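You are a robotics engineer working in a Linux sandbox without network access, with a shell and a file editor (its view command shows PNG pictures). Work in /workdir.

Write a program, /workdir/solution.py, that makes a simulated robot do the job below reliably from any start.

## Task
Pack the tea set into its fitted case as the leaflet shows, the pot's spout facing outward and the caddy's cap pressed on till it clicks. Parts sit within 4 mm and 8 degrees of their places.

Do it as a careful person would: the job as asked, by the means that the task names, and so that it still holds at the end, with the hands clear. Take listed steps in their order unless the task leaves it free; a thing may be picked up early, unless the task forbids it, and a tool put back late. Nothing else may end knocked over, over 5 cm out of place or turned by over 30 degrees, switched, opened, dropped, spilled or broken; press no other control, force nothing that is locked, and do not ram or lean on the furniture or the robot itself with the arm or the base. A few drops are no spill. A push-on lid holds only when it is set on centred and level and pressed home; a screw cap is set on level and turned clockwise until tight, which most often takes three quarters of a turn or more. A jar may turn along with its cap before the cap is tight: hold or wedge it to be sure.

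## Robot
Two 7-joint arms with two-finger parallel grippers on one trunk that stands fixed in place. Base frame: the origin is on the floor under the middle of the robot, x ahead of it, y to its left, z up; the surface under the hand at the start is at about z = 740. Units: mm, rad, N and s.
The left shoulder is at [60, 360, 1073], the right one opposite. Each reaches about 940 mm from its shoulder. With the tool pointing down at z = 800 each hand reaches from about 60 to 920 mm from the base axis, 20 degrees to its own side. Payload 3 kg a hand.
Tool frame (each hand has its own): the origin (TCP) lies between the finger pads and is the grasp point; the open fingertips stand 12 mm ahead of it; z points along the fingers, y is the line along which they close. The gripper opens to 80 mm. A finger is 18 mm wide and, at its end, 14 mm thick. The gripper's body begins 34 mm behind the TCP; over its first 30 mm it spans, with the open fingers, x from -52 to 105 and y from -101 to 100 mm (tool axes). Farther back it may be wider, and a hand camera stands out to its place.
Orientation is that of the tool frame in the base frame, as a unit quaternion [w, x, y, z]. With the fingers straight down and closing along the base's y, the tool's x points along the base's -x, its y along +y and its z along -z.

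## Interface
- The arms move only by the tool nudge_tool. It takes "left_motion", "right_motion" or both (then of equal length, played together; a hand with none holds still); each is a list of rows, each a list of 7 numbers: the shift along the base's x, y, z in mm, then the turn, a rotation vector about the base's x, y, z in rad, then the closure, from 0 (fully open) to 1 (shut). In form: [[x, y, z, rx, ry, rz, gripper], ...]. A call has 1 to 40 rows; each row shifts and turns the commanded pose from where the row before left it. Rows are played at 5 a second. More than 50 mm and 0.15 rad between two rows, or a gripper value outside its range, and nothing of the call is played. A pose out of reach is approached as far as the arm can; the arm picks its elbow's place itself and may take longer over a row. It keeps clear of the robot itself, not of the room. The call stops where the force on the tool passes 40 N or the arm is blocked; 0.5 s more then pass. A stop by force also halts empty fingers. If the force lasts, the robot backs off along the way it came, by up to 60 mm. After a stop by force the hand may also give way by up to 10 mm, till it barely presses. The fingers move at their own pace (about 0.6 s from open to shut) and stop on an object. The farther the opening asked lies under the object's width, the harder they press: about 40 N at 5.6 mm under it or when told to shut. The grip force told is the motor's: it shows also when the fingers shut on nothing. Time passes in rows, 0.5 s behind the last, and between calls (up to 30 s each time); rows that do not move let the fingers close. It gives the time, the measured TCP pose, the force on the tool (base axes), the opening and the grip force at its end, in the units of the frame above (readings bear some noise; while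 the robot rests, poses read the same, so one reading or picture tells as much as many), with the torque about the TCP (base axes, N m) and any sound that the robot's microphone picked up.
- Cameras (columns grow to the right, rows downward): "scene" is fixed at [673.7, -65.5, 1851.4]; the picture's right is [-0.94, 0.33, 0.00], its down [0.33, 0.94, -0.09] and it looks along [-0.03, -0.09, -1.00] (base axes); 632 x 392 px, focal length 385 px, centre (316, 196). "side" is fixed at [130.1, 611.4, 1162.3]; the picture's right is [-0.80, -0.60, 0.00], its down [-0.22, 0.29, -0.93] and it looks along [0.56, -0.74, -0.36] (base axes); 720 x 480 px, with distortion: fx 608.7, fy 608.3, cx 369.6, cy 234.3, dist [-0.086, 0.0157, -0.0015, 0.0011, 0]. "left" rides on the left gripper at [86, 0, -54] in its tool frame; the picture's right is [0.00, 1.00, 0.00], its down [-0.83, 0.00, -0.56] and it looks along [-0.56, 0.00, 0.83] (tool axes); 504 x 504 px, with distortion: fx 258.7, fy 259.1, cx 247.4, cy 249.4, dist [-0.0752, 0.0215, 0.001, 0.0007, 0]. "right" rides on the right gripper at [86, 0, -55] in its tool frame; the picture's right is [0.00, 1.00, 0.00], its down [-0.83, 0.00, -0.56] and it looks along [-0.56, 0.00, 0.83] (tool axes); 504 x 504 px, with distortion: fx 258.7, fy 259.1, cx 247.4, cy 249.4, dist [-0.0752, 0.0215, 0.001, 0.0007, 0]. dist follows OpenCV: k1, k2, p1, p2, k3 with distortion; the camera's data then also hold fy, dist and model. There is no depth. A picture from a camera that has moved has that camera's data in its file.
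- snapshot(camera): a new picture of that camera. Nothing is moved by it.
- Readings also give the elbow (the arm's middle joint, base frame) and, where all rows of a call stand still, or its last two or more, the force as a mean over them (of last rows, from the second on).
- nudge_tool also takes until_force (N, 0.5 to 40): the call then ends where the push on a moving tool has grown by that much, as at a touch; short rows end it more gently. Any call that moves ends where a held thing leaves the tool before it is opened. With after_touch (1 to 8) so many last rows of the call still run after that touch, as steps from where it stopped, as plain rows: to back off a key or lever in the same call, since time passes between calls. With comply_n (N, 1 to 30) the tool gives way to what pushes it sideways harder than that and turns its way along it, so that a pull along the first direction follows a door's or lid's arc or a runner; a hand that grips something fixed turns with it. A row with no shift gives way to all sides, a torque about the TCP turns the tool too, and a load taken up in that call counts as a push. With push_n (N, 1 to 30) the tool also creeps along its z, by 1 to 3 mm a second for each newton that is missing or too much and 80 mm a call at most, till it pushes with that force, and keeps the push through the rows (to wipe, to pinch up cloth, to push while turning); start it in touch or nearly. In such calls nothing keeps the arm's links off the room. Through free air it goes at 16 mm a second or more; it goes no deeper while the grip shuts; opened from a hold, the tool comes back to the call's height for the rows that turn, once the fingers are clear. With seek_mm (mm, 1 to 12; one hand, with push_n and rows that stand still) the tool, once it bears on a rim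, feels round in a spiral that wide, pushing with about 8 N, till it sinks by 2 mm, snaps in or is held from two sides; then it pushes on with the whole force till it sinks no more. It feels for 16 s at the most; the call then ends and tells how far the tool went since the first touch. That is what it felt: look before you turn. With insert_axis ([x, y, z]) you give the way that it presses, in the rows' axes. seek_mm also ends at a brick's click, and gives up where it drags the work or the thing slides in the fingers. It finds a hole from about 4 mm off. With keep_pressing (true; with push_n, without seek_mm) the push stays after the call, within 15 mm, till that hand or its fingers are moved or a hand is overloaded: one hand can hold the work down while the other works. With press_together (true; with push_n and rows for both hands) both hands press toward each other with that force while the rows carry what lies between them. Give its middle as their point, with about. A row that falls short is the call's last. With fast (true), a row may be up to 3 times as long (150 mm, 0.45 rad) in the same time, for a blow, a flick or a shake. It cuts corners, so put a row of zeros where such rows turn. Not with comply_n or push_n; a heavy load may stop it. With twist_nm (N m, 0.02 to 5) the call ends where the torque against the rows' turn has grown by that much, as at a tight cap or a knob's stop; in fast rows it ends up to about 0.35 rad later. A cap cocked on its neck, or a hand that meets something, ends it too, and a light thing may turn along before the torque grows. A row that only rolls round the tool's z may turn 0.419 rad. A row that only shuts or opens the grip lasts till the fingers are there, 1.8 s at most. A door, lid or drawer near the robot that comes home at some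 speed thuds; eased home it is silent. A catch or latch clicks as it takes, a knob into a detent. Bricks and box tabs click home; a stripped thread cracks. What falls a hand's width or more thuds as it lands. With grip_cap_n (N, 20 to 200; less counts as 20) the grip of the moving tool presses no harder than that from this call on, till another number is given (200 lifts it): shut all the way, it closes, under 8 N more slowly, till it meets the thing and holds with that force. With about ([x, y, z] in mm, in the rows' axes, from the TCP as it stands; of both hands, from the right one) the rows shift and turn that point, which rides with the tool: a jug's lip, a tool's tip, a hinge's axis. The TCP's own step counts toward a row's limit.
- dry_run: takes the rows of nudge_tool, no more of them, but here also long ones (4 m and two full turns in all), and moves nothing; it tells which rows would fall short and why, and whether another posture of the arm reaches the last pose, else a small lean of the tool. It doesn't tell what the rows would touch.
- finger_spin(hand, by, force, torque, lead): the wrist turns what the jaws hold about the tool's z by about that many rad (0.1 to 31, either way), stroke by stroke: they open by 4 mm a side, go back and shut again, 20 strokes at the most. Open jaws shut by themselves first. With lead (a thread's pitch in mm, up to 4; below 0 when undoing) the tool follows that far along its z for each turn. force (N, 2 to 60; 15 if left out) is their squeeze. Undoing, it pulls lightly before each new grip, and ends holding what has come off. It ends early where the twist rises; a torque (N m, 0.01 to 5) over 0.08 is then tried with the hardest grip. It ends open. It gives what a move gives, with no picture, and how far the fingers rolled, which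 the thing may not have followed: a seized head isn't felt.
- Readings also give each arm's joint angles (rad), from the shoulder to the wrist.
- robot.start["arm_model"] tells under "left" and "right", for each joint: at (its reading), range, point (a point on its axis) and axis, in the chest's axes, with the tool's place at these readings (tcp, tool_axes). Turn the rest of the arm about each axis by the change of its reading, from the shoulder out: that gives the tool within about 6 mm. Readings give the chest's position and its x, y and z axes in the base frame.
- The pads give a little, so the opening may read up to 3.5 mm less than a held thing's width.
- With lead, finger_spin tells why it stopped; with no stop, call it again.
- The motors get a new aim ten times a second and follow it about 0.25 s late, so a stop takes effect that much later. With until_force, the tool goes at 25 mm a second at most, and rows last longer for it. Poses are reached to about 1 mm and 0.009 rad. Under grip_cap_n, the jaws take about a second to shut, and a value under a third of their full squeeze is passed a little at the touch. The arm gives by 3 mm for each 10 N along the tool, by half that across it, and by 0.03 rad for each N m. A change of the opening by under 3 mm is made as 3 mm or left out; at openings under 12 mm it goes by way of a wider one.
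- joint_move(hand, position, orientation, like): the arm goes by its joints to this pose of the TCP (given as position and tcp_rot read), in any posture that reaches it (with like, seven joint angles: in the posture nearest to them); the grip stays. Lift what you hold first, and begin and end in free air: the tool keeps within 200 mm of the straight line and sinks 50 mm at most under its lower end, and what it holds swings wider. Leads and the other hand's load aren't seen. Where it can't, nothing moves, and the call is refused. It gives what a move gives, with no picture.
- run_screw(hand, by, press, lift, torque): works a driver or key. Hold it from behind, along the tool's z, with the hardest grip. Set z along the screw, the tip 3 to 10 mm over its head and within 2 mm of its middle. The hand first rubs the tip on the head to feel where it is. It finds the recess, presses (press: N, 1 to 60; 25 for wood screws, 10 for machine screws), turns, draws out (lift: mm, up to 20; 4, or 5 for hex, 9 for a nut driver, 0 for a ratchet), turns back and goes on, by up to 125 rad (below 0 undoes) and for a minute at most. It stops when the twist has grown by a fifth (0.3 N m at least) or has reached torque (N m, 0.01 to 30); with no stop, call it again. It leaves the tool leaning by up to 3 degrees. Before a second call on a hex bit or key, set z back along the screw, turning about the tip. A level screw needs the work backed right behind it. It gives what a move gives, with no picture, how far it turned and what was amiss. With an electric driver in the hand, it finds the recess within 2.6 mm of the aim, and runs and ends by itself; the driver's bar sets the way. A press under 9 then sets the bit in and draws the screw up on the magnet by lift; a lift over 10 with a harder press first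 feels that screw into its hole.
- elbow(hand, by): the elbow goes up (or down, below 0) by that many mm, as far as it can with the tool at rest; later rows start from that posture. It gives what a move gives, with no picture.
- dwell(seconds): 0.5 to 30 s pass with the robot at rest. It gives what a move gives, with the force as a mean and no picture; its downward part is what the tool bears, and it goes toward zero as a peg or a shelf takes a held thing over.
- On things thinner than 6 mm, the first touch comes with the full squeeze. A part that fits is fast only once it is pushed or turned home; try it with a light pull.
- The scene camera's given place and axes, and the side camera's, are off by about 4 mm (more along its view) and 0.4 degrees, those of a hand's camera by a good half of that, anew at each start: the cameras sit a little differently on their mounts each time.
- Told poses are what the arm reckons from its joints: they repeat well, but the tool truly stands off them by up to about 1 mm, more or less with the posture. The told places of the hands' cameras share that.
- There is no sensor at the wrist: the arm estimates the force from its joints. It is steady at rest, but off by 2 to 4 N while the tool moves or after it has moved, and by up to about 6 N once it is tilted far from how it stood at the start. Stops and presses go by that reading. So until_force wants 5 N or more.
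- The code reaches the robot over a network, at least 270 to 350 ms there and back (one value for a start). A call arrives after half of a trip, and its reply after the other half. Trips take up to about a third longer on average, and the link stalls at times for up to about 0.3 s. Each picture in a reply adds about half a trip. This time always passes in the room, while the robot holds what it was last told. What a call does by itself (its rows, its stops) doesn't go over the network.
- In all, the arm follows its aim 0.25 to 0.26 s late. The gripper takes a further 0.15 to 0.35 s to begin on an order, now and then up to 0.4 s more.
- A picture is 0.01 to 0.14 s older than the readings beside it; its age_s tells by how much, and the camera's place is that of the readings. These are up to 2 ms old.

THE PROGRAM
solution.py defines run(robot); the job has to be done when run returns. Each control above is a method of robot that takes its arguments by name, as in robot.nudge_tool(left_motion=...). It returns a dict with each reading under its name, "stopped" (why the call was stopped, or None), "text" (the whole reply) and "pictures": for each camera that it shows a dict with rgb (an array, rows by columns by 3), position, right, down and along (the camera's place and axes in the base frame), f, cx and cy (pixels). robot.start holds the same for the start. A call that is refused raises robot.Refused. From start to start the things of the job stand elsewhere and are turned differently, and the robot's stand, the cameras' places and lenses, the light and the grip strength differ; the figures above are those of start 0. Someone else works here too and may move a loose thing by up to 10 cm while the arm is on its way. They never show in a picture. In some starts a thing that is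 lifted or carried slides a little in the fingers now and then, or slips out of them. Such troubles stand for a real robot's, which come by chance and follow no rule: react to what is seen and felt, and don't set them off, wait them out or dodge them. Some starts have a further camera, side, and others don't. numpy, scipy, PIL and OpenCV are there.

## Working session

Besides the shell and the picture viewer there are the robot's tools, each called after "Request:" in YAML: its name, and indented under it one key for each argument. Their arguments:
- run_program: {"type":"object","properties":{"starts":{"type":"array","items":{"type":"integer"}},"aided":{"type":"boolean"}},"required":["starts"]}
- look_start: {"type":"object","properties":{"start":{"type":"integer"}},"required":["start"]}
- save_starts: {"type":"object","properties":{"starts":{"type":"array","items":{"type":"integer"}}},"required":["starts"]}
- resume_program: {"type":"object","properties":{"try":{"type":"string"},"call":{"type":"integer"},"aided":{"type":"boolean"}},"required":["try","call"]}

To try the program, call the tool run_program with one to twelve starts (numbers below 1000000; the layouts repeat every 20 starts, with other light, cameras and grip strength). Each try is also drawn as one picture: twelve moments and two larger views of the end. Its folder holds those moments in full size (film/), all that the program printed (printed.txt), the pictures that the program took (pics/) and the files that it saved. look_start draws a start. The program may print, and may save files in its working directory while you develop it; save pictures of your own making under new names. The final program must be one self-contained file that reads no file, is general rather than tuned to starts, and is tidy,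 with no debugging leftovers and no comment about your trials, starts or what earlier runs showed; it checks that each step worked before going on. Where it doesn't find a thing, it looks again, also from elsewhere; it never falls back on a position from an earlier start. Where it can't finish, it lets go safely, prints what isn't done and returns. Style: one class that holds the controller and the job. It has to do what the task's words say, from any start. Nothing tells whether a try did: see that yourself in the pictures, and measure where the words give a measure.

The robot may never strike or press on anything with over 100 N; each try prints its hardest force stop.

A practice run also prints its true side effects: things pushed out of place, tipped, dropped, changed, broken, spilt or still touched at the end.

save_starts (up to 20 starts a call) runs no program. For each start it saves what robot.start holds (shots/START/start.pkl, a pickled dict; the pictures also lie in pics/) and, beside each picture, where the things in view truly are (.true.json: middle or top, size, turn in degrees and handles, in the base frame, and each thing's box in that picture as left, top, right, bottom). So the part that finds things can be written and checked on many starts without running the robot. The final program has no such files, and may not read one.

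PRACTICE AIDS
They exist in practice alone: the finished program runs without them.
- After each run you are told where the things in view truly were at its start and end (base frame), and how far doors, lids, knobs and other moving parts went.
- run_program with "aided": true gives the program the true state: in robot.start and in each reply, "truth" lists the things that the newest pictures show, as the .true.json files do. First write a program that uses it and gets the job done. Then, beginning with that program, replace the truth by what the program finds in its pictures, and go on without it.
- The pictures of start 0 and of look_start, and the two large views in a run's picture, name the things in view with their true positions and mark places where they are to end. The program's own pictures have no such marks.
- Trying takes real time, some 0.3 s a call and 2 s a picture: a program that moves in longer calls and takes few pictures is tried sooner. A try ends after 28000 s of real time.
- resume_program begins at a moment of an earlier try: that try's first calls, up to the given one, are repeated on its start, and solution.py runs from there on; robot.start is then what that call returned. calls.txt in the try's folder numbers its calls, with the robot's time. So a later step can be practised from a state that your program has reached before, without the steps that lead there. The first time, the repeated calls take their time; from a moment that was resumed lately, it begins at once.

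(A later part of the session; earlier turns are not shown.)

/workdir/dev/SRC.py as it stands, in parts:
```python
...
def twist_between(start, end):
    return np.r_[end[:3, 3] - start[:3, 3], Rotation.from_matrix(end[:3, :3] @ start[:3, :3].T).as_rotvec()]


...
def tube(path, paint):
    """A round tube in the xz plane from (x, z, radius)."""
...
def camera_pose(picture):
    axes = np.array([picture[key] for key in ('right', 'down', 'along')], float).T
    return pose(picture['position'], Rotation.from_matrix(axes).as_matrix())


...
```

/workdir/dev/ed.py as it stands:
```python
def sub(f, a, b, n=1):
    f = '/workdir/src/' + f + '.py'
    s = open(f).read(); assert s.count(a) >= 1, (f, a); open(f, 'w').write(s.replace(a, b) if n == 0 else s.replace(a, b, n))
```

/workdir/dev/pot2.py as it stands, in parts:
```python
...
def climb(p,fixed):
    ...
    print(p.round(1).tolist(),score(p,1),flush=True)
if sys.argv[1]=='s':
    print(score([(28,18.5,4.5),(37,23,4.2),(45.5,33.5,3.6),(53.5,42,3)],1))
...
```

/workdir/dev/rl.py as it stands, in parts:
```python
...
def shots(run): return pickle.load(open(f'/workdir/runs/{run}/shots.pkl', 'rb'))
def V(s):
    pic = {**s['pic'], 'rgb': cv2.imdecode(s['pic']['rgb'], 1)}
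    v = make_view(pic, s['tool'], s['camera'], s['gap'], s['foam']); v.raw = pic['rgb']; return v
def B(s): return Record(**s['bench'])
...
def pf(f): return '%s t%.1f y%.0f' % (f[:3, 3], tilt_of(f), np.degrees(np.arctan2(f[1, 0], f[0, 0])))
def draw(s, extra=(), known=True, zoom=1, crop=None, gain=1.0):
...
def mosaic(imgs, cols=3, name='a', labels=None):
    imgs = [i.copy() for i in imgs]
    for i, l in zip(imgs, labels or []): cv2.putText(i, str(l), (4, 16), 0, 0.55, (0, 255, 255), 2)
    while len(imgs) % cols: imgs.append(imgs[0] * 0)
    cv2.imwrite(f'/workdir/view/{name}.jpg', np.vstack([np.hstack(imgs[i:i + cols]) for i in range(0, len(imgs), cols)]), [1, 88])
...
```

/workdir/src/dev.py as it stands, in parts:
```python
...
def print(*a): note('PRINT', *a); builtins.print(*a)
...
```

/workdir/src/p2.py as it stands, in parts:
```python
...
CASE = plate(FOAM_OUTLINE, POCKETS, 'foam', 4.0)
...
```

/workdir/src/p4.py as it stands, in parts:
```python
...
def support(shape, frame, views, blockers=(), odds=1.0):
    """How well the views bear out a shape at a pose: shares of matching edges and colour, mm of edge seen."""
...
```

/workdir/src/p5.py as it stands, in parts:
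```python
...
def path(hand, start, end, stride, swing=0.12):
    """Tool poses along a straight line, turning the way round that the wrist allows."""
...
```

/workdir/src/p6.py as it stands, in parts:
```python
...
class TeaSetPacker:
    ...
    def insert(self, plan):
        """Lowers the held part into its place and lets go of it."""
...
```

```bash
cd /workdir && python3 - <<'E'
s=open('dev/pot2.py').read()
s=s[:s.index("if sys.argv[1]=='s'")]+'''
if sys.argv[1]=='s': climb([(28,24,5),(35,26.5,4.8),(40,31.5,4.4),(43,40,4),(49,49.7,3.5)],{(0,0)})
else: climb([(-28,43,2.9),(-39,46,2.9),(-46.5,43,2.9),(-50,34,2.9),(-48.5,24,2.9),(-40,16.5,2.9),(-28,14.2,2.9)],{(0,0),(6,0)}|{(i,2) for i in range(7)})
'''
open('dev/pot3.py','w').write(s)
E
(OMP_NUM_THREADS=1 python3 dev/pot3.py s > /tmp/s.txt & OMP_NUM_THREADS=1 python3 dev/pot3.py h > /tmp/h.txt; wait); cat /tmp/s.txt /tmp/h.txt
cat > dev/cal.py <<'E'
exec(open('/workdir/dev/rl.py').read())
import glob
for d in sorted(sum((glob.glob(f'/workdir/runs/{p}_start*') for p in sys.argv[1:]), [])):
    L=[l for l in open(d+'/log.txt')]; hand=None; E={'left':[],'right':[]}
    for l in L:
        if ' plan ' in l: hand='left' if ' left ' in l else 'right'
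        if 'study' in l and 'truth d' in l: E[hand].append([float(x) for x in l.split('truth d[')[1].split(']')[0].split()])
    print(d.split('/')[-1],*[(h,np.mean(e,0),np.std(e,0)) for h,e in E.items() if e])
E
python3 dev/cal.py 008 010 | sed 's/array//g'
```

```text
64
[[28.0, 29.0, 6.5], [34.0, 24.5, 5.4], [42.0, 33.5, 4.6], [43.0, 41.5, 4.2], [49.0, 49.7, 3.6]] (np.float64(1447.16487105143), np.float64(0.6829800880720595))
64
[[-28.0, 46.0, 2.9], [-42.0, 45.5, 2.9], [-46.2, 43.0, 2.9], [-49.8, 36.5, 2.9], [-48.5, 24.8, 2.9], [-40.0, 16.5, 2.9], [-28.0, 15.2, 2.9]] (np.float64(1371.5089485177105), np.float64(0.6925146024106434))
008_start11 ('left', ([0.2, 0.1, 1.7]), ([0.3, 0.4, 0.2])) ('right', ([-0. ,  0.3,  2.4]), ([0.3, 0.4, 0.5]))
008_start3 ('left', ([-0.4,  0.7,  0. ]), ([0.2, 0.3, 0.3])) ('right', ([ 0.3, -0.3, -0.5]), ([0.4, 0.5, 0.4]))
010_start0 ('left', ([ 0.6,  0.8, -2. ]), ([0.6, 0.3, 0.3])) ('right', ([ 0. ,  0.5, -2.4]), ([0.2, 0.4, 0.3]))
010_start1 ('left', ([-0.5,  0.3,  1. ]), ([0.2, 0.2, 0.2])) ('right', ([-0.1, -0.4,  0.8]), ([0.2, 0.4, 0.3]))
010_start2 ('left', ([-0.4,  0.4,  1.5]), ([0.3, 0.3, 0.2])) ('right', ([ 0.1, -0.2,  1.2]), ([0.2, 0.4, 0.2]))
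010_start3 ('left', ([-0.4,  1.3,  0. ]), ([0.2, 0.3, 0.2])) ('right', ([-0.1, -0.7, -0.3]), ([0.4, 0.5, 0.6]))
010_start4 ('left', ([-1.2, -0.3,  0.5]), ([0.2, 0.4, 0.3])) ('right', ([0.5, 1.1, 0.6]), ([1.9, 0.8, 0.3]))
010_start5 ('left', ([1.8, 1.7, 0.4]), ([1.8, 1.5, 0.1])) ('right', ([ 0.2, -0.5, -1.5]), ([0.5, 0.2, 1. ]))
010_start6 ('left', ([0.5, 0.1, 1.2]), ([0.2, 0.4, 0.2])) ('right', ([0.7, 0.4, 1.7]), ([0.3, 0.4, 0.3]))
010_start7 ('left', ([ 0.4, -0.7, -1. ]), ([0.6, 0.4, 0.3])) ('right', ([-0.2, -0. , -1.8]), ([0.2, 0.4, 0.7]))
010_start8 ('left', ([-0.2, -1. ,  2.3]), ([0.3, 0.2, 0.2])) ('right', ([ 0.2, -0.2,  2.7]), ([0.4, 0.3, 0.4]))
010_start9 ('left', ([ 1. ,  0.5, -1.2]), ([0.3, 0.8, 0.2])) ('right', ([-0.4,  1.4, -1.6]), ([0.4, 0.6, 0.6]))
```

```bash
cd /workdir && python3 - <<'E'
import sys; sys.path.insert(0,'dev')
from ed import sub
sub('p2', """        tube([(28, 18.5, 4.5), (37, 23, 4.2), (45.5, 33.5, 3.6), (53.5, 42, 3)], 'clay'),
        tube([(-28, 42.6, 3), (-38.3, 45.5, 3), (-46.5, 41.5, 3), (-47.8, 29.5, 3), (-40.6, 20, 3), (-28, 15.2, 3)],
             'clay')),""", """        tube([(28, 23.5, 5.3), (35, 25.5, 5.1), (40.5, 31.5, 4.6), (43, 40.5, 4.2), (49, 49.7, 3.6)], 'clay'),
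        tube([(x, z, 2.9) for x, z in [(-28, 44), (-40, 46), (-46.3, 43), (-49.7, 35.5), (-48.5, 24.8), (-40, 16.3),
                                       (-28, 14.8)]], 'clay')),""")
E
python3 - <<'E'
exec(open('/workdir/dev/rl.py').read())
S=shots('010_start5')
print([(i,s['hand'][0]) for i,s in enumerate(S[:30])])
case=B(S[30]).case; print(pf(case))
mosaic([draw(S[i],[(CASE,case)],known=False,gain=1.3) for i in (5,6,7,8,19,20,21,22)],4)
for i in (5,6,7,8,19,20,21,22): print(i,support(CASE,case,[V(S[i])]), twist_between(camera_pose(S[i]['pic']),S[i]['camera'])*[1,1,1,57,57,57])
E
```

```text
[(0, 'r'), (1, 'r'), (2, 'r'), (3, 'r'), (4, 'r'), (5, 'r'), (6, 'r'), (7, 'r'), (8, 'r'), (9, 'r'), (10, 'r'), (11, 'r'), (12, 'r'), (13, 'r'), (14, 'r'), (15, 'l'), (16, 'l'), (17, 'l'), (18, 'l'), (19, 'l'), (20, 'l'), (21, 'l'), (22, 'l'), (23, 'l'), (24, 'l'), (25, 'l'), (26, 'l'), (27, 'l'), (28, 'l'), (29, 'r')]
[571.3  -1.3 787. ] t0.3 y-0
5 namespace(edges=np.float64(0.5257481593009888), colour=np.float32(0.8382781), seen=np.float64(2490.504570377571), score=np.float64(0.5226006007282554)) [-2.   2.3  0.9  0.   0.  -0.1]
6 namespace(edges=np.float64(0.6166388867061583), colour=np.float32(0.8175619), seen=np.float64(2379.5073414167086), score=np.float64(0.6127760531534661)) [-2.1  2.3 -0.   0.1  0.  -0.1]
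7 namespace(edges=np.float64(0.45309678256727703), colour=np.float32(0.79118955), seen=np.float64(2343.3399066501156), score=np.float64(0.45021490293688776)) [-2.6 -1.7  0.4 -0.   0.1 -0.1]
8 namespace(edges=np.float64(0.4851474538083429), colour=np.float32(0.80638105), seen=np.float64(2368.7619484516813), score=np.float64(0.4820946272407186)) [ 0.1  3.1  0.4  0.1 -0.  -0.1]
19 namespace(edges=np.float64(0.682049537702783), colour=np.float32(0.904558), seen=np.float64(2506.5670765612094), score=np.float64(0.6779922420787087)) [-0.8 -2.9 -7.5  0.1  0.2 -0. ]
20 namespace(edges=np.float64(0.8073156246683032), colour=np.float32(0.8295171), seen=np.float64(2396.4235396177505), score=np.float64(0.802293804912847)) [ 2.4 -2.9 -7.1  0.1  0.2 -0. ]
21 namespace(edges=np.float64(0.3204865571891694), colour=np.float32(0.82794), seen=np.float64(2390.794909987377), score=np.float64(0.31848834099132123)) [-2.6 -1.6 -7.4  0.2 -0.  -0. ]
22 namespace(edges=np.float64(0.4339491917052045), colour=np.float32(0.8576717), seen=np.float64(2334.8272006766197), score=np.float64(0.4311790995581293)) [ 2.8 -1.2 -7.4 -0.1  0.2 -0. ]
```

View /workdir/view/a.jpg

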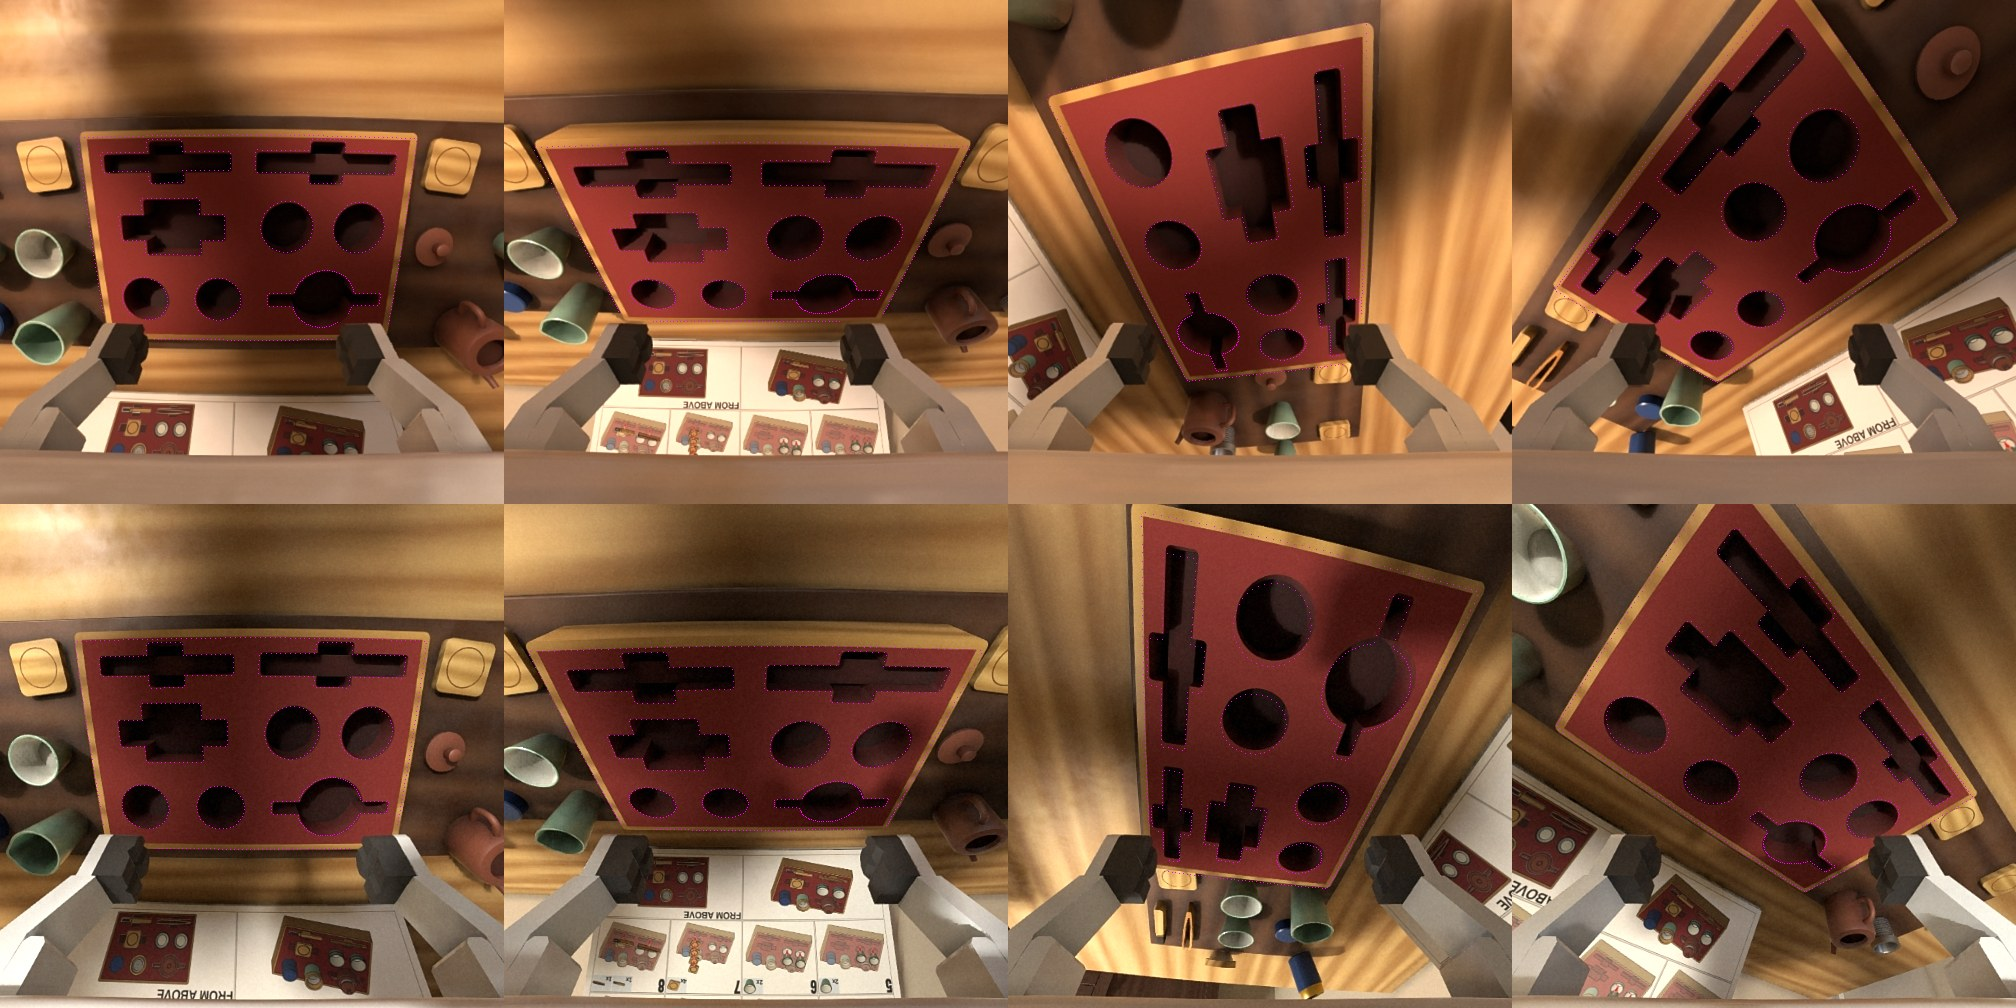

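```bash
cd /workdir && wc -l src/*.py && cat build.sh && cat src/p1*.py src/p2*.py
```

```text
   60 src/dev.py
  173 src/p1.py
  145 src/p2.py
  183 src/p3.py
  322 src/p4.py
  207 src/p5.py
  560 src/p6.py
 1650 total
#!/bin/sh
cd /workdir; cat src/p[1-6].py > solution.py
[ "$1" = dev ] && cat src/dev.py >> solution.py
python3 -c "import solution" && rm -f log.txt; wc -l solution.py
"""Packs the tea set into its fitted case in the order of the leaflet.

Lengths are in mm and poses are 4 x 4 matrices in the base frame. The parts and the case are found by
fitting their shapes to the edges in the hand cameras' pictures.
"""
from functools import cache
from itertools import product
from types import SimpleNamespace as Record

import cv2
import numpy as np
from scipy.spatial import cKDTree
from scipy.spatial.transform import Rotation

X, Y, Z = np.eye(3)


# ---------------------------------------------------------------- poses

def pose(position=(0, 0, 0), rotation=None):
    matrix = np.eye(4)
    matrix[:3, 3] = position
    if rotation is not None:
        matrix[:3, :3] = rotation
    return matrix


def turn(axis, degrees):
    return Rotation.from_rotvec(np.radians(degrees) * np.asarray(axis, float)).as_matrix()


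def carry(frame, points):
    return np.asarray(points, float) @ frame[:3, :3].T + frame[:3, 3]


def inverse(frame):
    return pose(-frame[:3, :3].T @ frame[:3, 3], frame[:3, :3].T)


def twisted(frame, twist):
    """The frame shifted by twist[:3] and turned about its own origin by twist[3:]."""
    return pose(frame[:3, 3] + twist[:3], Rotation.from_rotvec(twist[3:]).as_matrix() @ frame[:3, :3])


def raised(frame, height):
    return pose(height * Z) @ frame


def twist_between(start, end):
    return np.r_[end[:3, 3] - start[:3, 3], Rotation.from_matrix(end[:3, :3] @ start[:3, :3].T).as_rotvec()]


def unit(vectors):
    return vectors / (np.linalg.norm(vectors, axis=-1, keepdims=True) + 1e-12)


def angle_between(a, b):
    return np.degrees(np.arccos(np.clip(unit(a) @ unit(b), -1, 1)))


# ---------------------------------------------------------------- shapes

def ring(radius, count=40):
    angles = np.arange(count) * 2 * np.pi / count
    return radius * np.c_[np.cos(angles), np.sin(angles)]


def oblong(half_x, half_y):
    return np.array([(1, 1), (-1, 1), (-1, -1), (1, -1)]) * np.array([half_x, half_y], float)


def rounded(half_x, half_y, radius):
    arc = np.radians([0, 22.5, 45, 67.5, 90])
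    return np.vstack([np.array([sx * (half_x - radius), sy * (half_y - radius)])
                      + radius * np.c_[np.cos(arc + k * np.pi / 2), np.sin(arc + k * np.pi / 2)]
                      for k, (sx, sy) in enumerate([(1, 1), (-1, 1), (-1, -1), (1, -1)])])


def stack(levels):
    """Rings and paints from (outline, height, paint of the band that follows)."""
    return (np.array([np.c_[outline, np.full(len(outline), z)] for outline, z, _ in levels]),
            [paint for _, _, paint in levels[:-1]])


def lathe(profile):
    return stack([(ring(r), z, paint) for r, z, paint in profile])


def bar(sections):
    """A bar along x from (x, cross-section in y and z, paint of the stretch that follows)."""
    ends = [(x, 0 * outline + outline.mean(0), paint) for x, outline, paint in (sections[0], sections[-1])]
    rings, paints = stack([(outline, x, paint) for x, outline, paint in ends[:1] + sections + ends[1:]])
    return np.roll(rings, 1, 2), paints


def tube(path, paint):
    """A round tube in the xz plane from (x, z, radius)."""
    path = np.array(path, float)
    centres = np.c_[path[:, 0], np.zeros(len(path)), path[:, 1]]
    across = np.cross(unit(np.gradient(centres, axis=0)), Y)
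    circle = ring(1, 12)
    rings = centres[:, None] + path[:, 2, None, None] * (circle[:, :1] * Y + circle[:, 1:] * across[:, None])
    ends = np.repeat(centres[[0, -1], None], 12, 1)
    return np.concatenate([ends[:1], rings, ends[1:]]), [paint] * (len(path) + 1)


def subdivide(starts, ends, step):
    """Points along segments, with their directions, lengths and segment numbers."""
    lengths = np.linalg.norm(ends - starts, axis=1)
    counts = np.ceil(lengths / step - 0.01).astype(int)
    owner = np.repeat(np.arange(len(starts)), counts)
    share = (np.arange(len(owner)) - (np.cumsum(counts) - counts)[owner] + 0.5) / counts[owner]
    points = starts[owner] + share[:, None] * (ends - starts)[owner]
    return points, unit(ends - starts)[owner], lengths[owner] / counts[owner], owner


def solid(*pieces):
    """Triangles, surface samples and edge samples of lofted pieces."""
    triangles, edges, skin = [], [], []
    for rings, paints in pieces:
        after = np.roll(rings, -1, 1)
        a, b, c, d = rings[:-1], after[:-1], after[1:], rings[1:]
        areas = np.cross(c - a, d - b) / 2
        normals = unit(areas)
        paints = np.repeat(np.array(paints)[:, None], rings.shape[1], 1)
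        triangles += [np.stack(corners, 2).reshape(-1, 3, 3) for corners in ((a, b, c), (a, c, d))]
        for start, end, one, other, painted in (
                (rings[1:-1], after[1:-1], normals[:-1], normals[1:], paints[:-1] != paints[1:]),
                (a, d, np.roll(normals, 1, 1), normals, np.zeros(paints.shape, bool))):
            points, tangents, lengths, owner = subdivide(start.reshape(-1, 3), end.reshape(-1, 3), 4.0)
            one, other = one.reshape(-1, 3)[owner], other.reshape(-1, 3)[owner]
            crease = np.sum(one * other, 1) < np.cos(np.radians(50))
            edges.append((points, tangents, lengths, one, other, np.maximum(painted.ravel()[owner], 0.4 * crease)))
        near, _, _, face = subdivide(a.reshape(-1, 3), d.reshape(-1, 3), 4.0)
        far = near + (b - a + c - d).reshape(-1, 3)[face] / 2
        points, _, _, row = subdivide(near, far, 4.0)
        skin.append((points, normals.reshape(-1, 3)[face][row], paints.ravel()[face][row]))
    triangles = np.concatenate(triangles)
    facing = np.cross(triangles[:, 1] - triangles[:, 0], triangles[:, 2] - triangles[:, 0])
    keep = np.linalg.norm(facing, axis=1) > 1e-6
    shape = Record(triangles=triangles[keep], facing=facing[keep])
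    shape.points, shape.tangents, shape.lengths, shape.one, shape.other, shape.marked = map(np.concatenate, zip(*edges))
    shape.skin, shape.normals, shape.paints = map(np.concatenate, zip(*skin))
    shape.tree = cKDTree(shape.skin)
    shape.corners = np.unique(shape.triangles.reshape(-1, 3).round(2), axis=0)
    shape.middle = (shape.corners.min(0) + shape.corners.max(0)) / 2
    shape.radius = np.linalg.norm(shape.corners - shape.middle, axis=1).max()
    return shape


def hidden(shape, eye, points):
    """Which points the shape hides from the eye (all in the shape's frame)."""
    corners = shape.triangles - eye
    depth = np.einsum('ij,ij->i', corners[:, 0], shape.facing)
    corners, facing, depth = corners[depth < 0], shape.facing[depth < 0], depth[depth < 0]
    rays = points - eye
    inside = (rays * (1 - 1.0 / np.linalg.norm(rays, axis=1, keepdims=True))) @ facing.T < depth
    for k in range(3):
        inside &= rays @ np.cross(corners[:, k], corners[:, (k + 1) % 3]).T <= 0
    return inside.any(1)


def outline(shape, eye):
    """Numbers and weights of the edge samples that show from the eye (in the shape's frame)."""
    rays = eye - shape.points
    one, other = np.einsum('ij,ij->i', rays, shape.one) > 0, np.einsum('ij,ij->i', rays, shape.other) > 0
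    weights = np.where(one != other, 1.0, shape.marked * one)
    shown = np.flatnonzero(weights)
    shown = shown[~hidden(shape, eye, shape.points[shown] + 0.3 * unit(shape.one[shown] + shape.other[shown]))]
    spans = np.linalg.norm(np.cross(shape.tangents[shown], unit(rays[shown])), axis=1) * shape.lengths[shown]
    return shown, weights[shown] * spans


# ---------------------------------------------------------------- the tea set

TABLE_HEIGHT = 740.0
TRAY_THICKNESS = 9.0
CASE_HEIGHT = 38.0


def jug_shape():
    lip = 4.3 * np.clip(1 - np.abs((np.arange(40) * 9 + 180) % 360 - 180) / 30, 0, 1)[:, None] ** 1.5 * ring(1)
    return solid(stack([(ring(0), 0, 'green'), (ring(17.9), 0, 'green'), (ring(23.2), 43.5, 'green'),
                        (ring(25) + lip, 58, 'green'), (ring(22.7) + lip, 58, 'green'), (ring(21.2), 43.5, 'green'),
                        (ring(16.5), 4.5, 'shade'), (ring(0), 4.5, 'shade')]))


def tongs_shape():
    arm = [(-60, 1.35, 1.35), (-46.5, 2.15, 2.15), (-12, 5.1, 1.5), (45, 6.3, 1.6), (60, 4.5, 1.5)]
    shape = solid(*[bar([(x, oblong(half, 7.5) + (side * y, 7.5), 'cane') for x, y, half in arm]) for side in (-1, 1)])
    sides = np.where(shape.normals[:, 1] * shape.skin[:, 1] < 0, 'cleft', 'brass')
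    shape.paints = np.where(np.abs(shape.normals[:, 1]) > 0.5, sides, 'cane')
    return shape


def brush_shape():
    sections = [(-55, 5.5, 6, 'bamboo'), (-52, 7, 7.5, 'bamboo'), (16, 7, 7.5, 'bamboo'), (18, 6.4, 6.4, 'brass'),
                (25.3, 6.4, 6.4, 'bristle'), (54.5, 6.2, 6.2, 'bristle')]
    return solid(bar([(x, rounded(wide, high, 2.6) + (0, 7.5), paint) for x, wide, high, paint in sections]))


SHAPES = {
    'pot': solid(
        lathe([(0, 0, 'clay'), (26, 0, 'clay'), (29.3, 4, 'clay'), (29.4, 45, 'clay'), (27.6, 51.6, 'clay'),
               (17.4, 52, 'clay'), (17.3, 49, 'shade'), (26, 44, 'shade'), (0, 4, 'shade')]),
        tube([(28, 23.5, 5.3), (35, 25.5, 5.1), (40.5, 31.5, 4.6), (43, 40.5, 4.2), (49, 49.7, 3.6)], 'clay'),
        tube([(x, z, 2.9) for x, z in [(-28, 44), (-40, 46), (-46.3, 43), (-49.7, 35.5), (-48.5, 24.8), (-40, 16.3),
                                       (-28, 14.8)]], 'clay')),
    'jug': jug_shape(),
    'caddy': solid(lathe([(0, 0, 'blue'), (22, 0, 'blue'), (22, 48, 'brass'), (21.2, 50.5, 'brass'),
                          (19, 60, 'brass'), (18.2, 60, 'shade'), (19.5, 43, 'shade'), (0, 43, 'shade')])),
    'cap': solid(lathe([(0, 13, 'blue'), (20, 13, 'blue'), (21, 0, 'blue'), (22.3, 0, 'blue'), (22.3, 13.6, 'blue'),
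                        (21.3, 15.2, 'blue'), (0, 15.2, 'blue')])),
    'sieve': solid(lathe([(0, 0, 'steel'), (15, 0, 'steel'), (21.5, 13, 'bamboo'), (27, 13, 'bamboo'),
                          (27, 22, 'bamboo'), (22.4, 22, 'bamboo'), (19.6, 12, 'steel'), (14.2, 1.2, 'steel'),
                          (0, 1.2, 'steel')])),
    'infuser': solid(lathe([(0, 0, 'steel'), (15.3, 0, 'steel'), (16.3, 29.5, 'steel'), (20.5, 29.5, 'steel'),
                            (20.5, 38.3, 'steel'), (16.8, 38.3, 'steel'), (14.2, 2, 'steel'), (0, 2, 'steel')])),
    'lid': solid(lathe([(0, 0, 'clay'), (14.5, 0, 'clay'), (14.5, 7, 'clay'), (21, 7, 'clay'), (21, 9, 'clay'),
                        (5.6, 12.6, 'clay'), (6.4, 22.4, 'clay'), (3.8, 23.7, 'clay'), (0, 24.2, 'clay')])),
    'cup': solid(lathe([(0, 0, 'green'), (14.5, 0, 'green'), (25, 36, 'glaze'), (23.8, 36, 'glaze'),
                        (14.7, 2.5, 'glaze'), (0, 2.5, 'glaze')])),
    'saucer': solid(
        stack([(rounded(0, 0, 0), 0, 'bamboo'), (rounded(25, 25, 6.5), 0, 'bamboo'),
               (rounded(25, 25, 6.5), 8, 'bamboo'), (rounded(0, 0, 0), 8, 'bamboo')]),
        lathe([(19.1, 7.9, 'bamboo'), (19.1, 8.1, 'bamboo'), (17.5, 8.1, 'bamboo'), (17.5, 7.9, 'bamboo')])),
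    'tongs': tongs_shape(),
    'brush': brush_shape(),
}

ROUND = 360


def traits(hold, reach, rests, symmetry=ROUND, azimuths=range(0, 360, 15), lookalikes=((0, 180),)):
    """What the finder and the hands need to know of a kind of part.

    hold: the height at which the pads take it; reach: how far the fingertips pass that point;
    rests: the tilts at which it lies still; symmetry: how many turns about its z leave it as it was;
    azimuths: the sides from which it can be taken; lookalikes: (yaw, roll) of poses that look much the same.
    """
    return Record(hold=hold, reach=reach, rests=rests, symmetry=symmetry, azimuths=azimuths, lookalikes=lookalikes)


ACROSS_SPOUT = [side + off for side in (0, 180) for off in (0, -15, 15, -30, 30)]
KINDS = {
    'cup': traits(36, 6.5, (0, 74, 180)),
    'jug': traits(57, 9, (0, 83, 180), 1, ACROSS_SPOUT, [(yaw, 0) for yaw in range(20, 360, 20)] + [(0, 180)]),
    'lid': traits(20, 5, (0, 137)),
    'pot': traits(41, 6, (0, 90, -90, 180), 1, ACROSS_SPOUT, [(180, 0), (0, 180), (180, 180)]),
    'cap': traits(8, 5, (0, 180)),
    'caddy': traits(43, 7, (0, 90, 180)),
    'saucer': traits(5, 2, (0,), 4, (0, 90, 180, 270), ()),
    'sieve': traits(18, 3.5, (0, 180)),
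    'brush': traits(12, 3, (0,), 1, (0, 180), [(180, 0)]),
    'infuser': traits(34.5, 3.5, (0, 82, 180)),
    'tongs': traits(12, 3, (0, 90), 1, (0, 180), [(180, 0), (0, 90), (180, 90)]),
}

# The case's frame lies in the middle of the foam's top, the pot's pocket at +x and +y.
CASE_OUTLINE = oblong(102, 150)
FOAM_OUTLINE = oblong(97.1, 145.1)
POCKETS = [ring(30.5) + (52, 75), oblong(6.5, 56) + (52, 76), ring(22.5) + (52, -28), ring(22.9) + (52, -100),
           ring(23.5) + (-19.2, 102), ring(23.5) + (-19.2, 36),
           oblong(26, 26) + (-19.2, -68), oblong(11.9, 48) + (-19.2, -68),
           oblong(9, 61) + (-76.2, 68), oblong(18, 15) + (-76.2, 68),
           oblong(8, 56) + (-76.2, -70), oblong(18, 15) + (-76.2, -70)]
TRAY_OUTLINE = oblong(128.5, 418)
LEAFLET_OUTLINE = oblong(155, 210)
LEAFLET_SLOPE = 60


def step(kind, place, seat, depth, yaw=0, onto=None):
    """A part's place in the case's frame: x and y, the height of its foot and how deep it is let in.

    A part that goes onto another is placed from that one's foot; onto is that one's number in STEPS.
    """
    return Record(kind=kind, frame=pose((*place, seat), turn(Z, yaw)), depth=depth, onto=onto)


STEPS = [step('caddy', (52, -100), -28, 28), step('jug', (52, -28), -28, 28, -90), step('pot', (52, 75), -28, 28, 90),
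         step('sieve', (0, 0), 45, 13, onto=1), step('infuser', (0, 0), 22.3, 29.5, onto=2),
         step('lid', (0, 0), 31, 7, onto=4), step('cap', (0, 0), 48, 12, onto=0),
         step('cup', (-19.2, 102), -28, 28), step('cup', (-19.2, 36), -28, 28),
         step('cup', (0, 0), 9.7, 26.3, onto=7), step('cup', (0, 0), 9.7, 26.3, onto=8),
         *[step('saucer', (-19.2, -68), -depth, depth) for depth in (28, 20, 12, 4)],
         step('tongs', (-76.2, 68), -12, 12, -90), step('brush', (-76.2, -70), -12, 12, -90)]


def depth_in(polygon, points):
    """How far the points lie inside a convex, anticlockwise polygon (below 0: outside)."""
    inward = unit(np.roll(polygon, -1, 0) - polygon)[:, ::-1] * [-1, 1]
    return (points[:, :2] @ inward.T - np.sum(polygon * inward, 1)).min(1)


def depth_in_pockets(points):
    return np.max([depth_in(pocket, points) for pocket in POCKETS], 0)


def plate(border, holes, paint, step):
    """A flat, level shape with holes."""
    corners = [np.c_[polygon, np.zeros(len(polygon))] for polygon in [border] + holes]
    points, tangents, lengths, _ = subdivide(np.vstack(corners), np.vstack([np.roll(c, -1, 0) for c in corners]), 4.0)
    skin = np.array(list(product(*[np.arange(-half + 1, half, step) for half in border[0]], [0.0])))
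    for hole in holes:
        keep = depth_in(hole, points) < 0.5
        points, tangents, lengths, skin = points[keep], tangents[keep], lengths[keep], skin[depth_in(hole, skin) < 0]
    up = np.tile(Z, (len(points), 1))
    return Record(triangles=np.zeros((0, 3, 3)), facing=np.zeros((0, 3)), points=points, tangents=tangents,
                  lengths=lengths, one=up, other=up, marked=np.ones(len(points)), skin=skin,
                  normals=np.tile(Z, (len(skin), 1)), paints=np.full(len(skin), paint), corners=corners[0],
                  middle=np.zeros(3), radius=np.linalg.norm(border[0]))


CASE = plate(FOAM_OUTLINE, POCKETS, 'foam', 4.0)
TRAY = plate(TRAY_OUTLINE, [], 'tray', 7.0)
LEAFLET = plate(LEAFLET_OUTLINE, [], 'paper', 10.0)
```

```bash
cd /workdir && cat src/p3*.py
```

```text
# ---------------------------------------------------------------- the hand

FINGERTIP = 12.0
FULL_GAP = 80.0


def hand_boxes(narrow, wide):
    """Boxes (low and high corner, tool frame) round the hand with its fingers anywhere between two gaps."""
    boxes = [[(-21, -103, -70), (21, 103, -34)], [(-24, -105, -112), (24, 105, -70)],
             [(-53, -15, -84), (-21, 15, -43)], [(70, -15, -84), (108, 15, -45)], [(21, -7, -100), (70, 7, -66)],
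             [(-50, -100, -155), (70, 100, -112)], [(-55, -55, -270), (55, 55, -155)]]
    for half, inner, outer, back, front in [(9, 0, 14, -3, FINGERTIP), (9.5, 0, 18, -9, -3),
                                            (10.5, 8, 22, -15, -9), (10.5, 10, 26, -34, -15)]:
        boxes += [[(-half, narrow / 2 + inner, back), (half, wide / 2 + outer, front)],
                  [(-half, -wide / 2 - outer, back), (half, -narrow / 2 - inner, front)]]
    return np.array(boxes, float)


def box_corners(boxes):
    return np.asarray(boxes)[..., list(product((0, 1), repeat=3)), range(3)].reshape(-1, 3)


# ---------------------------------------------------------------- pictures

def make_view(picture, tool, camera, gap, foam):
    """A hand camera's picture with its edge strengths and the pixels that the hand leaves free."""
    rgb = picture['rgb'].astype(np.float32)
    smooth = cv2.GaussianBlur(rgb, (0, 0), 0.7)
    light = cv2.GaussianBlur(rgb.mean(2), (0, 0), 4) + 25
    channels = smooth @ np.array([[0.33, 0.9, 0.4], [0.33, -0.9, 0.4], [0.33, 0, -0.8]], np.float32)
    gx, gy = (cv2.Scharr(channels, -1, *order) / (32 * light[..., None]) for order in ((1, 0), (0, 1)))
    view = Record(rgb=smooth, tensor=np.dstack([(gx * gx).sum(2), (gx * gy).sum(2), (gy * gy).sum(2)]),
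                  tool=tool, camera=camera, foam=np.float32(foam),
                  focal=np.array([picture['f'], picture.get('fy', picture['f'])]),
                  centre=np.array([picture['cx'], picture['cy']]), dist=np.array(picture.get('dist', np.zeros(5))))
    view.free = np.zeros(rgb.shape[:2], np.uint8)
    view.free[4:-4, 4:-4] = 1
    boxes = hand_boxes(gap, gap)
    for box in [boxes[0], *boxes[7:]]:
        corners = box_corners(box)
        points = np.vstack([corners, subdivide(corners[[0, 1, 4, 5]], corners[[2, 3, 6, 7]], 20.0)[0]])
        cv2.fillConvexPoly(view.free, cv2.convexHull(project(view, carry(tool, points)).astype(np.int32)), 0)
    view.free = cv2.erode(view.free, np.ones((7, 7), np.uint8))
    return view


def camera_pose(picture):
    axes = np.array([picture[key] for key in ('right', 'down', 'along')], float).T
    return pose(picture['position'], Rotation.from_matrix(axes).as_matrix())


def project(view, points):
    local = (points - view.camera[:3, 3]) @ view.camera[:3, :3]
    depth = np.maximum(local[..., 2], 1e-3)
    x, y = np.clip(local[..., 0] / depth, -3, 3), np.clip(local[..., 1] / depth, -3, 3)
    k1, k2, p1, p2, _ = view.dist
    r2 = x * x + y * y
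    scale = 1 + r2 * (k1 + k2 * r2)
    return np.stack([x * scale + 2 * p1 * x * y + p2 * (r2 + 2 * x * x),
                     y * scale + p1 * (r2 + 2 * y * y) + 2 * p2 * x * y], -1) * view.focal + view.centre


def sample(image, pixels):
    pixels = pixels.astype(np.float32)
    return cv2.remap(image, pixels[..., 0], pixels[..., 1], cv2.INTER_LINEAR)


def contrast(tensor, normals):
    """Strength of the picture's edges across the given normals, less that along them."""
    nx, ny = normals[..., 0], normals[..., 1]
    across = tensor[..., 0] * nx * nx + 2 * tensor[..., 1] * nx * ny + tensor[..., 2] * ny * ny
    return np.sqrt(np.maximum(across - 3 * (tensor[..., 0] + tensor[..., 2] - across), 0))


def sureness(strengths):
    return strengths ** 2 / (strengths ** 2 + 0.018 ** 2)


def match_edges(view, points, tangents, reach):
    """For model edge points: the offset of the picture's edge (px), its strength and px per mm."""
    pixels = project(view, points)
    along = unit(project(view, points + 0.5 * tangents) - pixels)
    normals = along[:, ::-1] * [-1, 1]
    steps = np.arange(-np.ceil(2 * reach) - 1, np.ceil(2 * reach) + 1.1, 1.0)
    lines = pixels[:, None] + steps[:, None] * normals[:, None]
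    tensor = sum(sample(view.tensor, lines + side * along[:, None]) for side in (-1.2, 0, 1.2)) / 3
    profile = contrast(tensor, normals[:, None])
    before, middle, after = profile[:, :-2], profile[:, 1:-1], profile[:, 2:]
    peak = (middle > before) & (middle >= after)
    offsets = steps[1:-1] + np.where(peak, 0.5 * (after - before) / np.maximum(2 * middle - before - after, 1e-9), 0)
    best = np.argmax(peak * np.sqrt(middle) * np.exp(-0.5 * (offsets / reach) ** 2), 1)
    rows = np.arange(len(points))
    slopes = np.stack([np.sum((project(view, points + 0.1 * axis) - pixels) * normals, 1) * 10 for axis in (X, Y, Z)], 1)
    return offsets[rows, best], (peak * middle)[rows, best], slopes


def look_up(image, pixels):
    pixels = np.rint(pixels).astype(int)
    return image[np.clip(pixels[..., 1], 0, image.shape[0] - 1), np.clip(pixels[..., 0], 0, image.shape[1] - 1)]


def in_sight(view, points, blockers):
    """Which points show in the view past the hand and the blockers, a list of (shape, frame)."""
    eye = view.camera[:3, 3]
    shown = look_up(view.free, project(view, points)) > 0
    rays = unit(points - eye)
    for shape, frame in blockers:
        local_eye, local = carry(inverse(frame), eye), carry(inverse(frame), points)
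        if shape is CASE:
            below = np.flatnonzero(shown & (local[:, 2] < -0.5))
            crossing = local_eye + (local[below] - local_eye) * (local_eye[2] / (local_eye[2] - local[below, 2:]))
            inside = depth_in(CASE_OUTLINE, local[below]) > 0
            shown[below] = np.where(inside, depth_in_pockets(crossing) > 1, depth_in(CASE_OUTLINE, crossing) < -1)
        else:
            near = np.linalg.norm(np.cross(carry(frame, shape.middle) - eye, rays), axis=1) < shape.radius
            near = np.flatnonzero(shown & near)
            if len(near):
                shown[near] = ~hidden(shape, local_eye, local[near])
    return shown


def edges_in_sight(view, shape, frame, blockers):
    """Numbers and weights of the shape's edge samples that show in the view."""
    if np.linalg.norm(project(view, carry(frame, shape.middle)) - view.centre) > 330 + 2 * shape.radius:
        return np.zeros(0, int), np.zeros(0)
    numbers, weights = outline(shape, carry(inverse(frame), view.camera[:3, 3]))
    shown = in_sight(view, carry(frame, shape.points[numbers]), blockers)
    return numbers[shown], weights[shown]


def edge_equations(view, shape, frame, numbers, weights, reach):
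    """Rows (px per twist of the frame), offsets (px) and weights of the edge samples' matches."""
    points = carry(frame, shape.points[numbers])
    offsets, strengths, slopes = match_edges(view, points, shape.tangents[numbers] @ frame[:3, :3].T, reach)
    trust = sureness(strengths) / (1 + (2 * offsets / max(reach, 1.5)) ** 2)
    return np.c_[slopes, np.cross(points - frame[:3, 3], slopes)], offsets, weights * trust / 4


def fit(shape, frame, views, spread, reaches, blockers=(), expected=None, axes=np.eye(3)):
    """The shape's pose that matches the views' edges.

    spread is how far (mm, degrees) it may lie from the expected pose along and about the given axes.
    """
    expected = frame if expected is None else expected
    scaled = np.kron(np.eye(2), axes.T) / np.r_[spread[:3], np.radians(spread[3:])][:, None]
    prior = scaled.T @ scaled
    for step, reach in enumerate(reaches):
        if step % 2 == 0:
            sights = [(view, *edges_in_sight(view, shape, frame, blockers)) for view in views]
        matrix, vector = prior.copy(), prior @ twist_between(frame, expected)
        for view, numbers, weights in sights:
            if len(numbers):
                rows, offsets, trust = edge_equations(view, shape, frame, numbers, weights, reach)
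                matrix += rows.T @ (rows * trust[:, None])
                vector += rows.T @ (offsets * trust)
        frame = twisted(frame, np.linalg.solve(matrix, vector))
    return frame


def calibrate(views, case):
    """The case's pose and the twist of the camera on its mount (camera axes) that make the views agree."""
    told = [view.camera for view in views]
    prior = 1 / np.r_[100, 100, 1, 1e-4, 1e-4, 1, [3] * 3, [0.005] * 3, ([0.4] * 3 + [0.0007] * 3) * len(views)] ** 2
    first, state = case, np.zeros(len(prior))
    for reach in (8, 8, 6, 4, 3, 2, 2, 1.5, 1, 1, 1):
        matrix, vector = np.diag(prior), -prior * state
        for k, view in enumerate(views):
            own = slice(12 + 6 * k, 18 + 6 * k)
            view.camera = told[k] @ twisted(pose(), state[6:12] + state[own])
            numbers, weights = edges_in_sight(view, CASE, case, ())
            if len(numbers):
                moves, offsets, trust = edge_equations(view, CASE, case, numbers, weights, reach)
                turns = moves[:, 3:] + np.cross(case[:3, 3] - view.camera[:3, 3], moves[:, :3])
                rows = np.zeros((len(moves), len(prior)))
                rows[:, :6] = moves
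                rows[:, 6:12] = rows[:, own] = -np.c_[moves[:, :3] @ told[k][:3, :3], turns @ told[k][:3, :3]]
                matrix += rows.T @ (rows * trust[:, None])
                vector += rows.T @ (offsets * trust)
        state += np.linalg.solve(matrix, vector)
        case = twisted(first, state[:6])
    return case, twisted(pose(), state[6:12])
```

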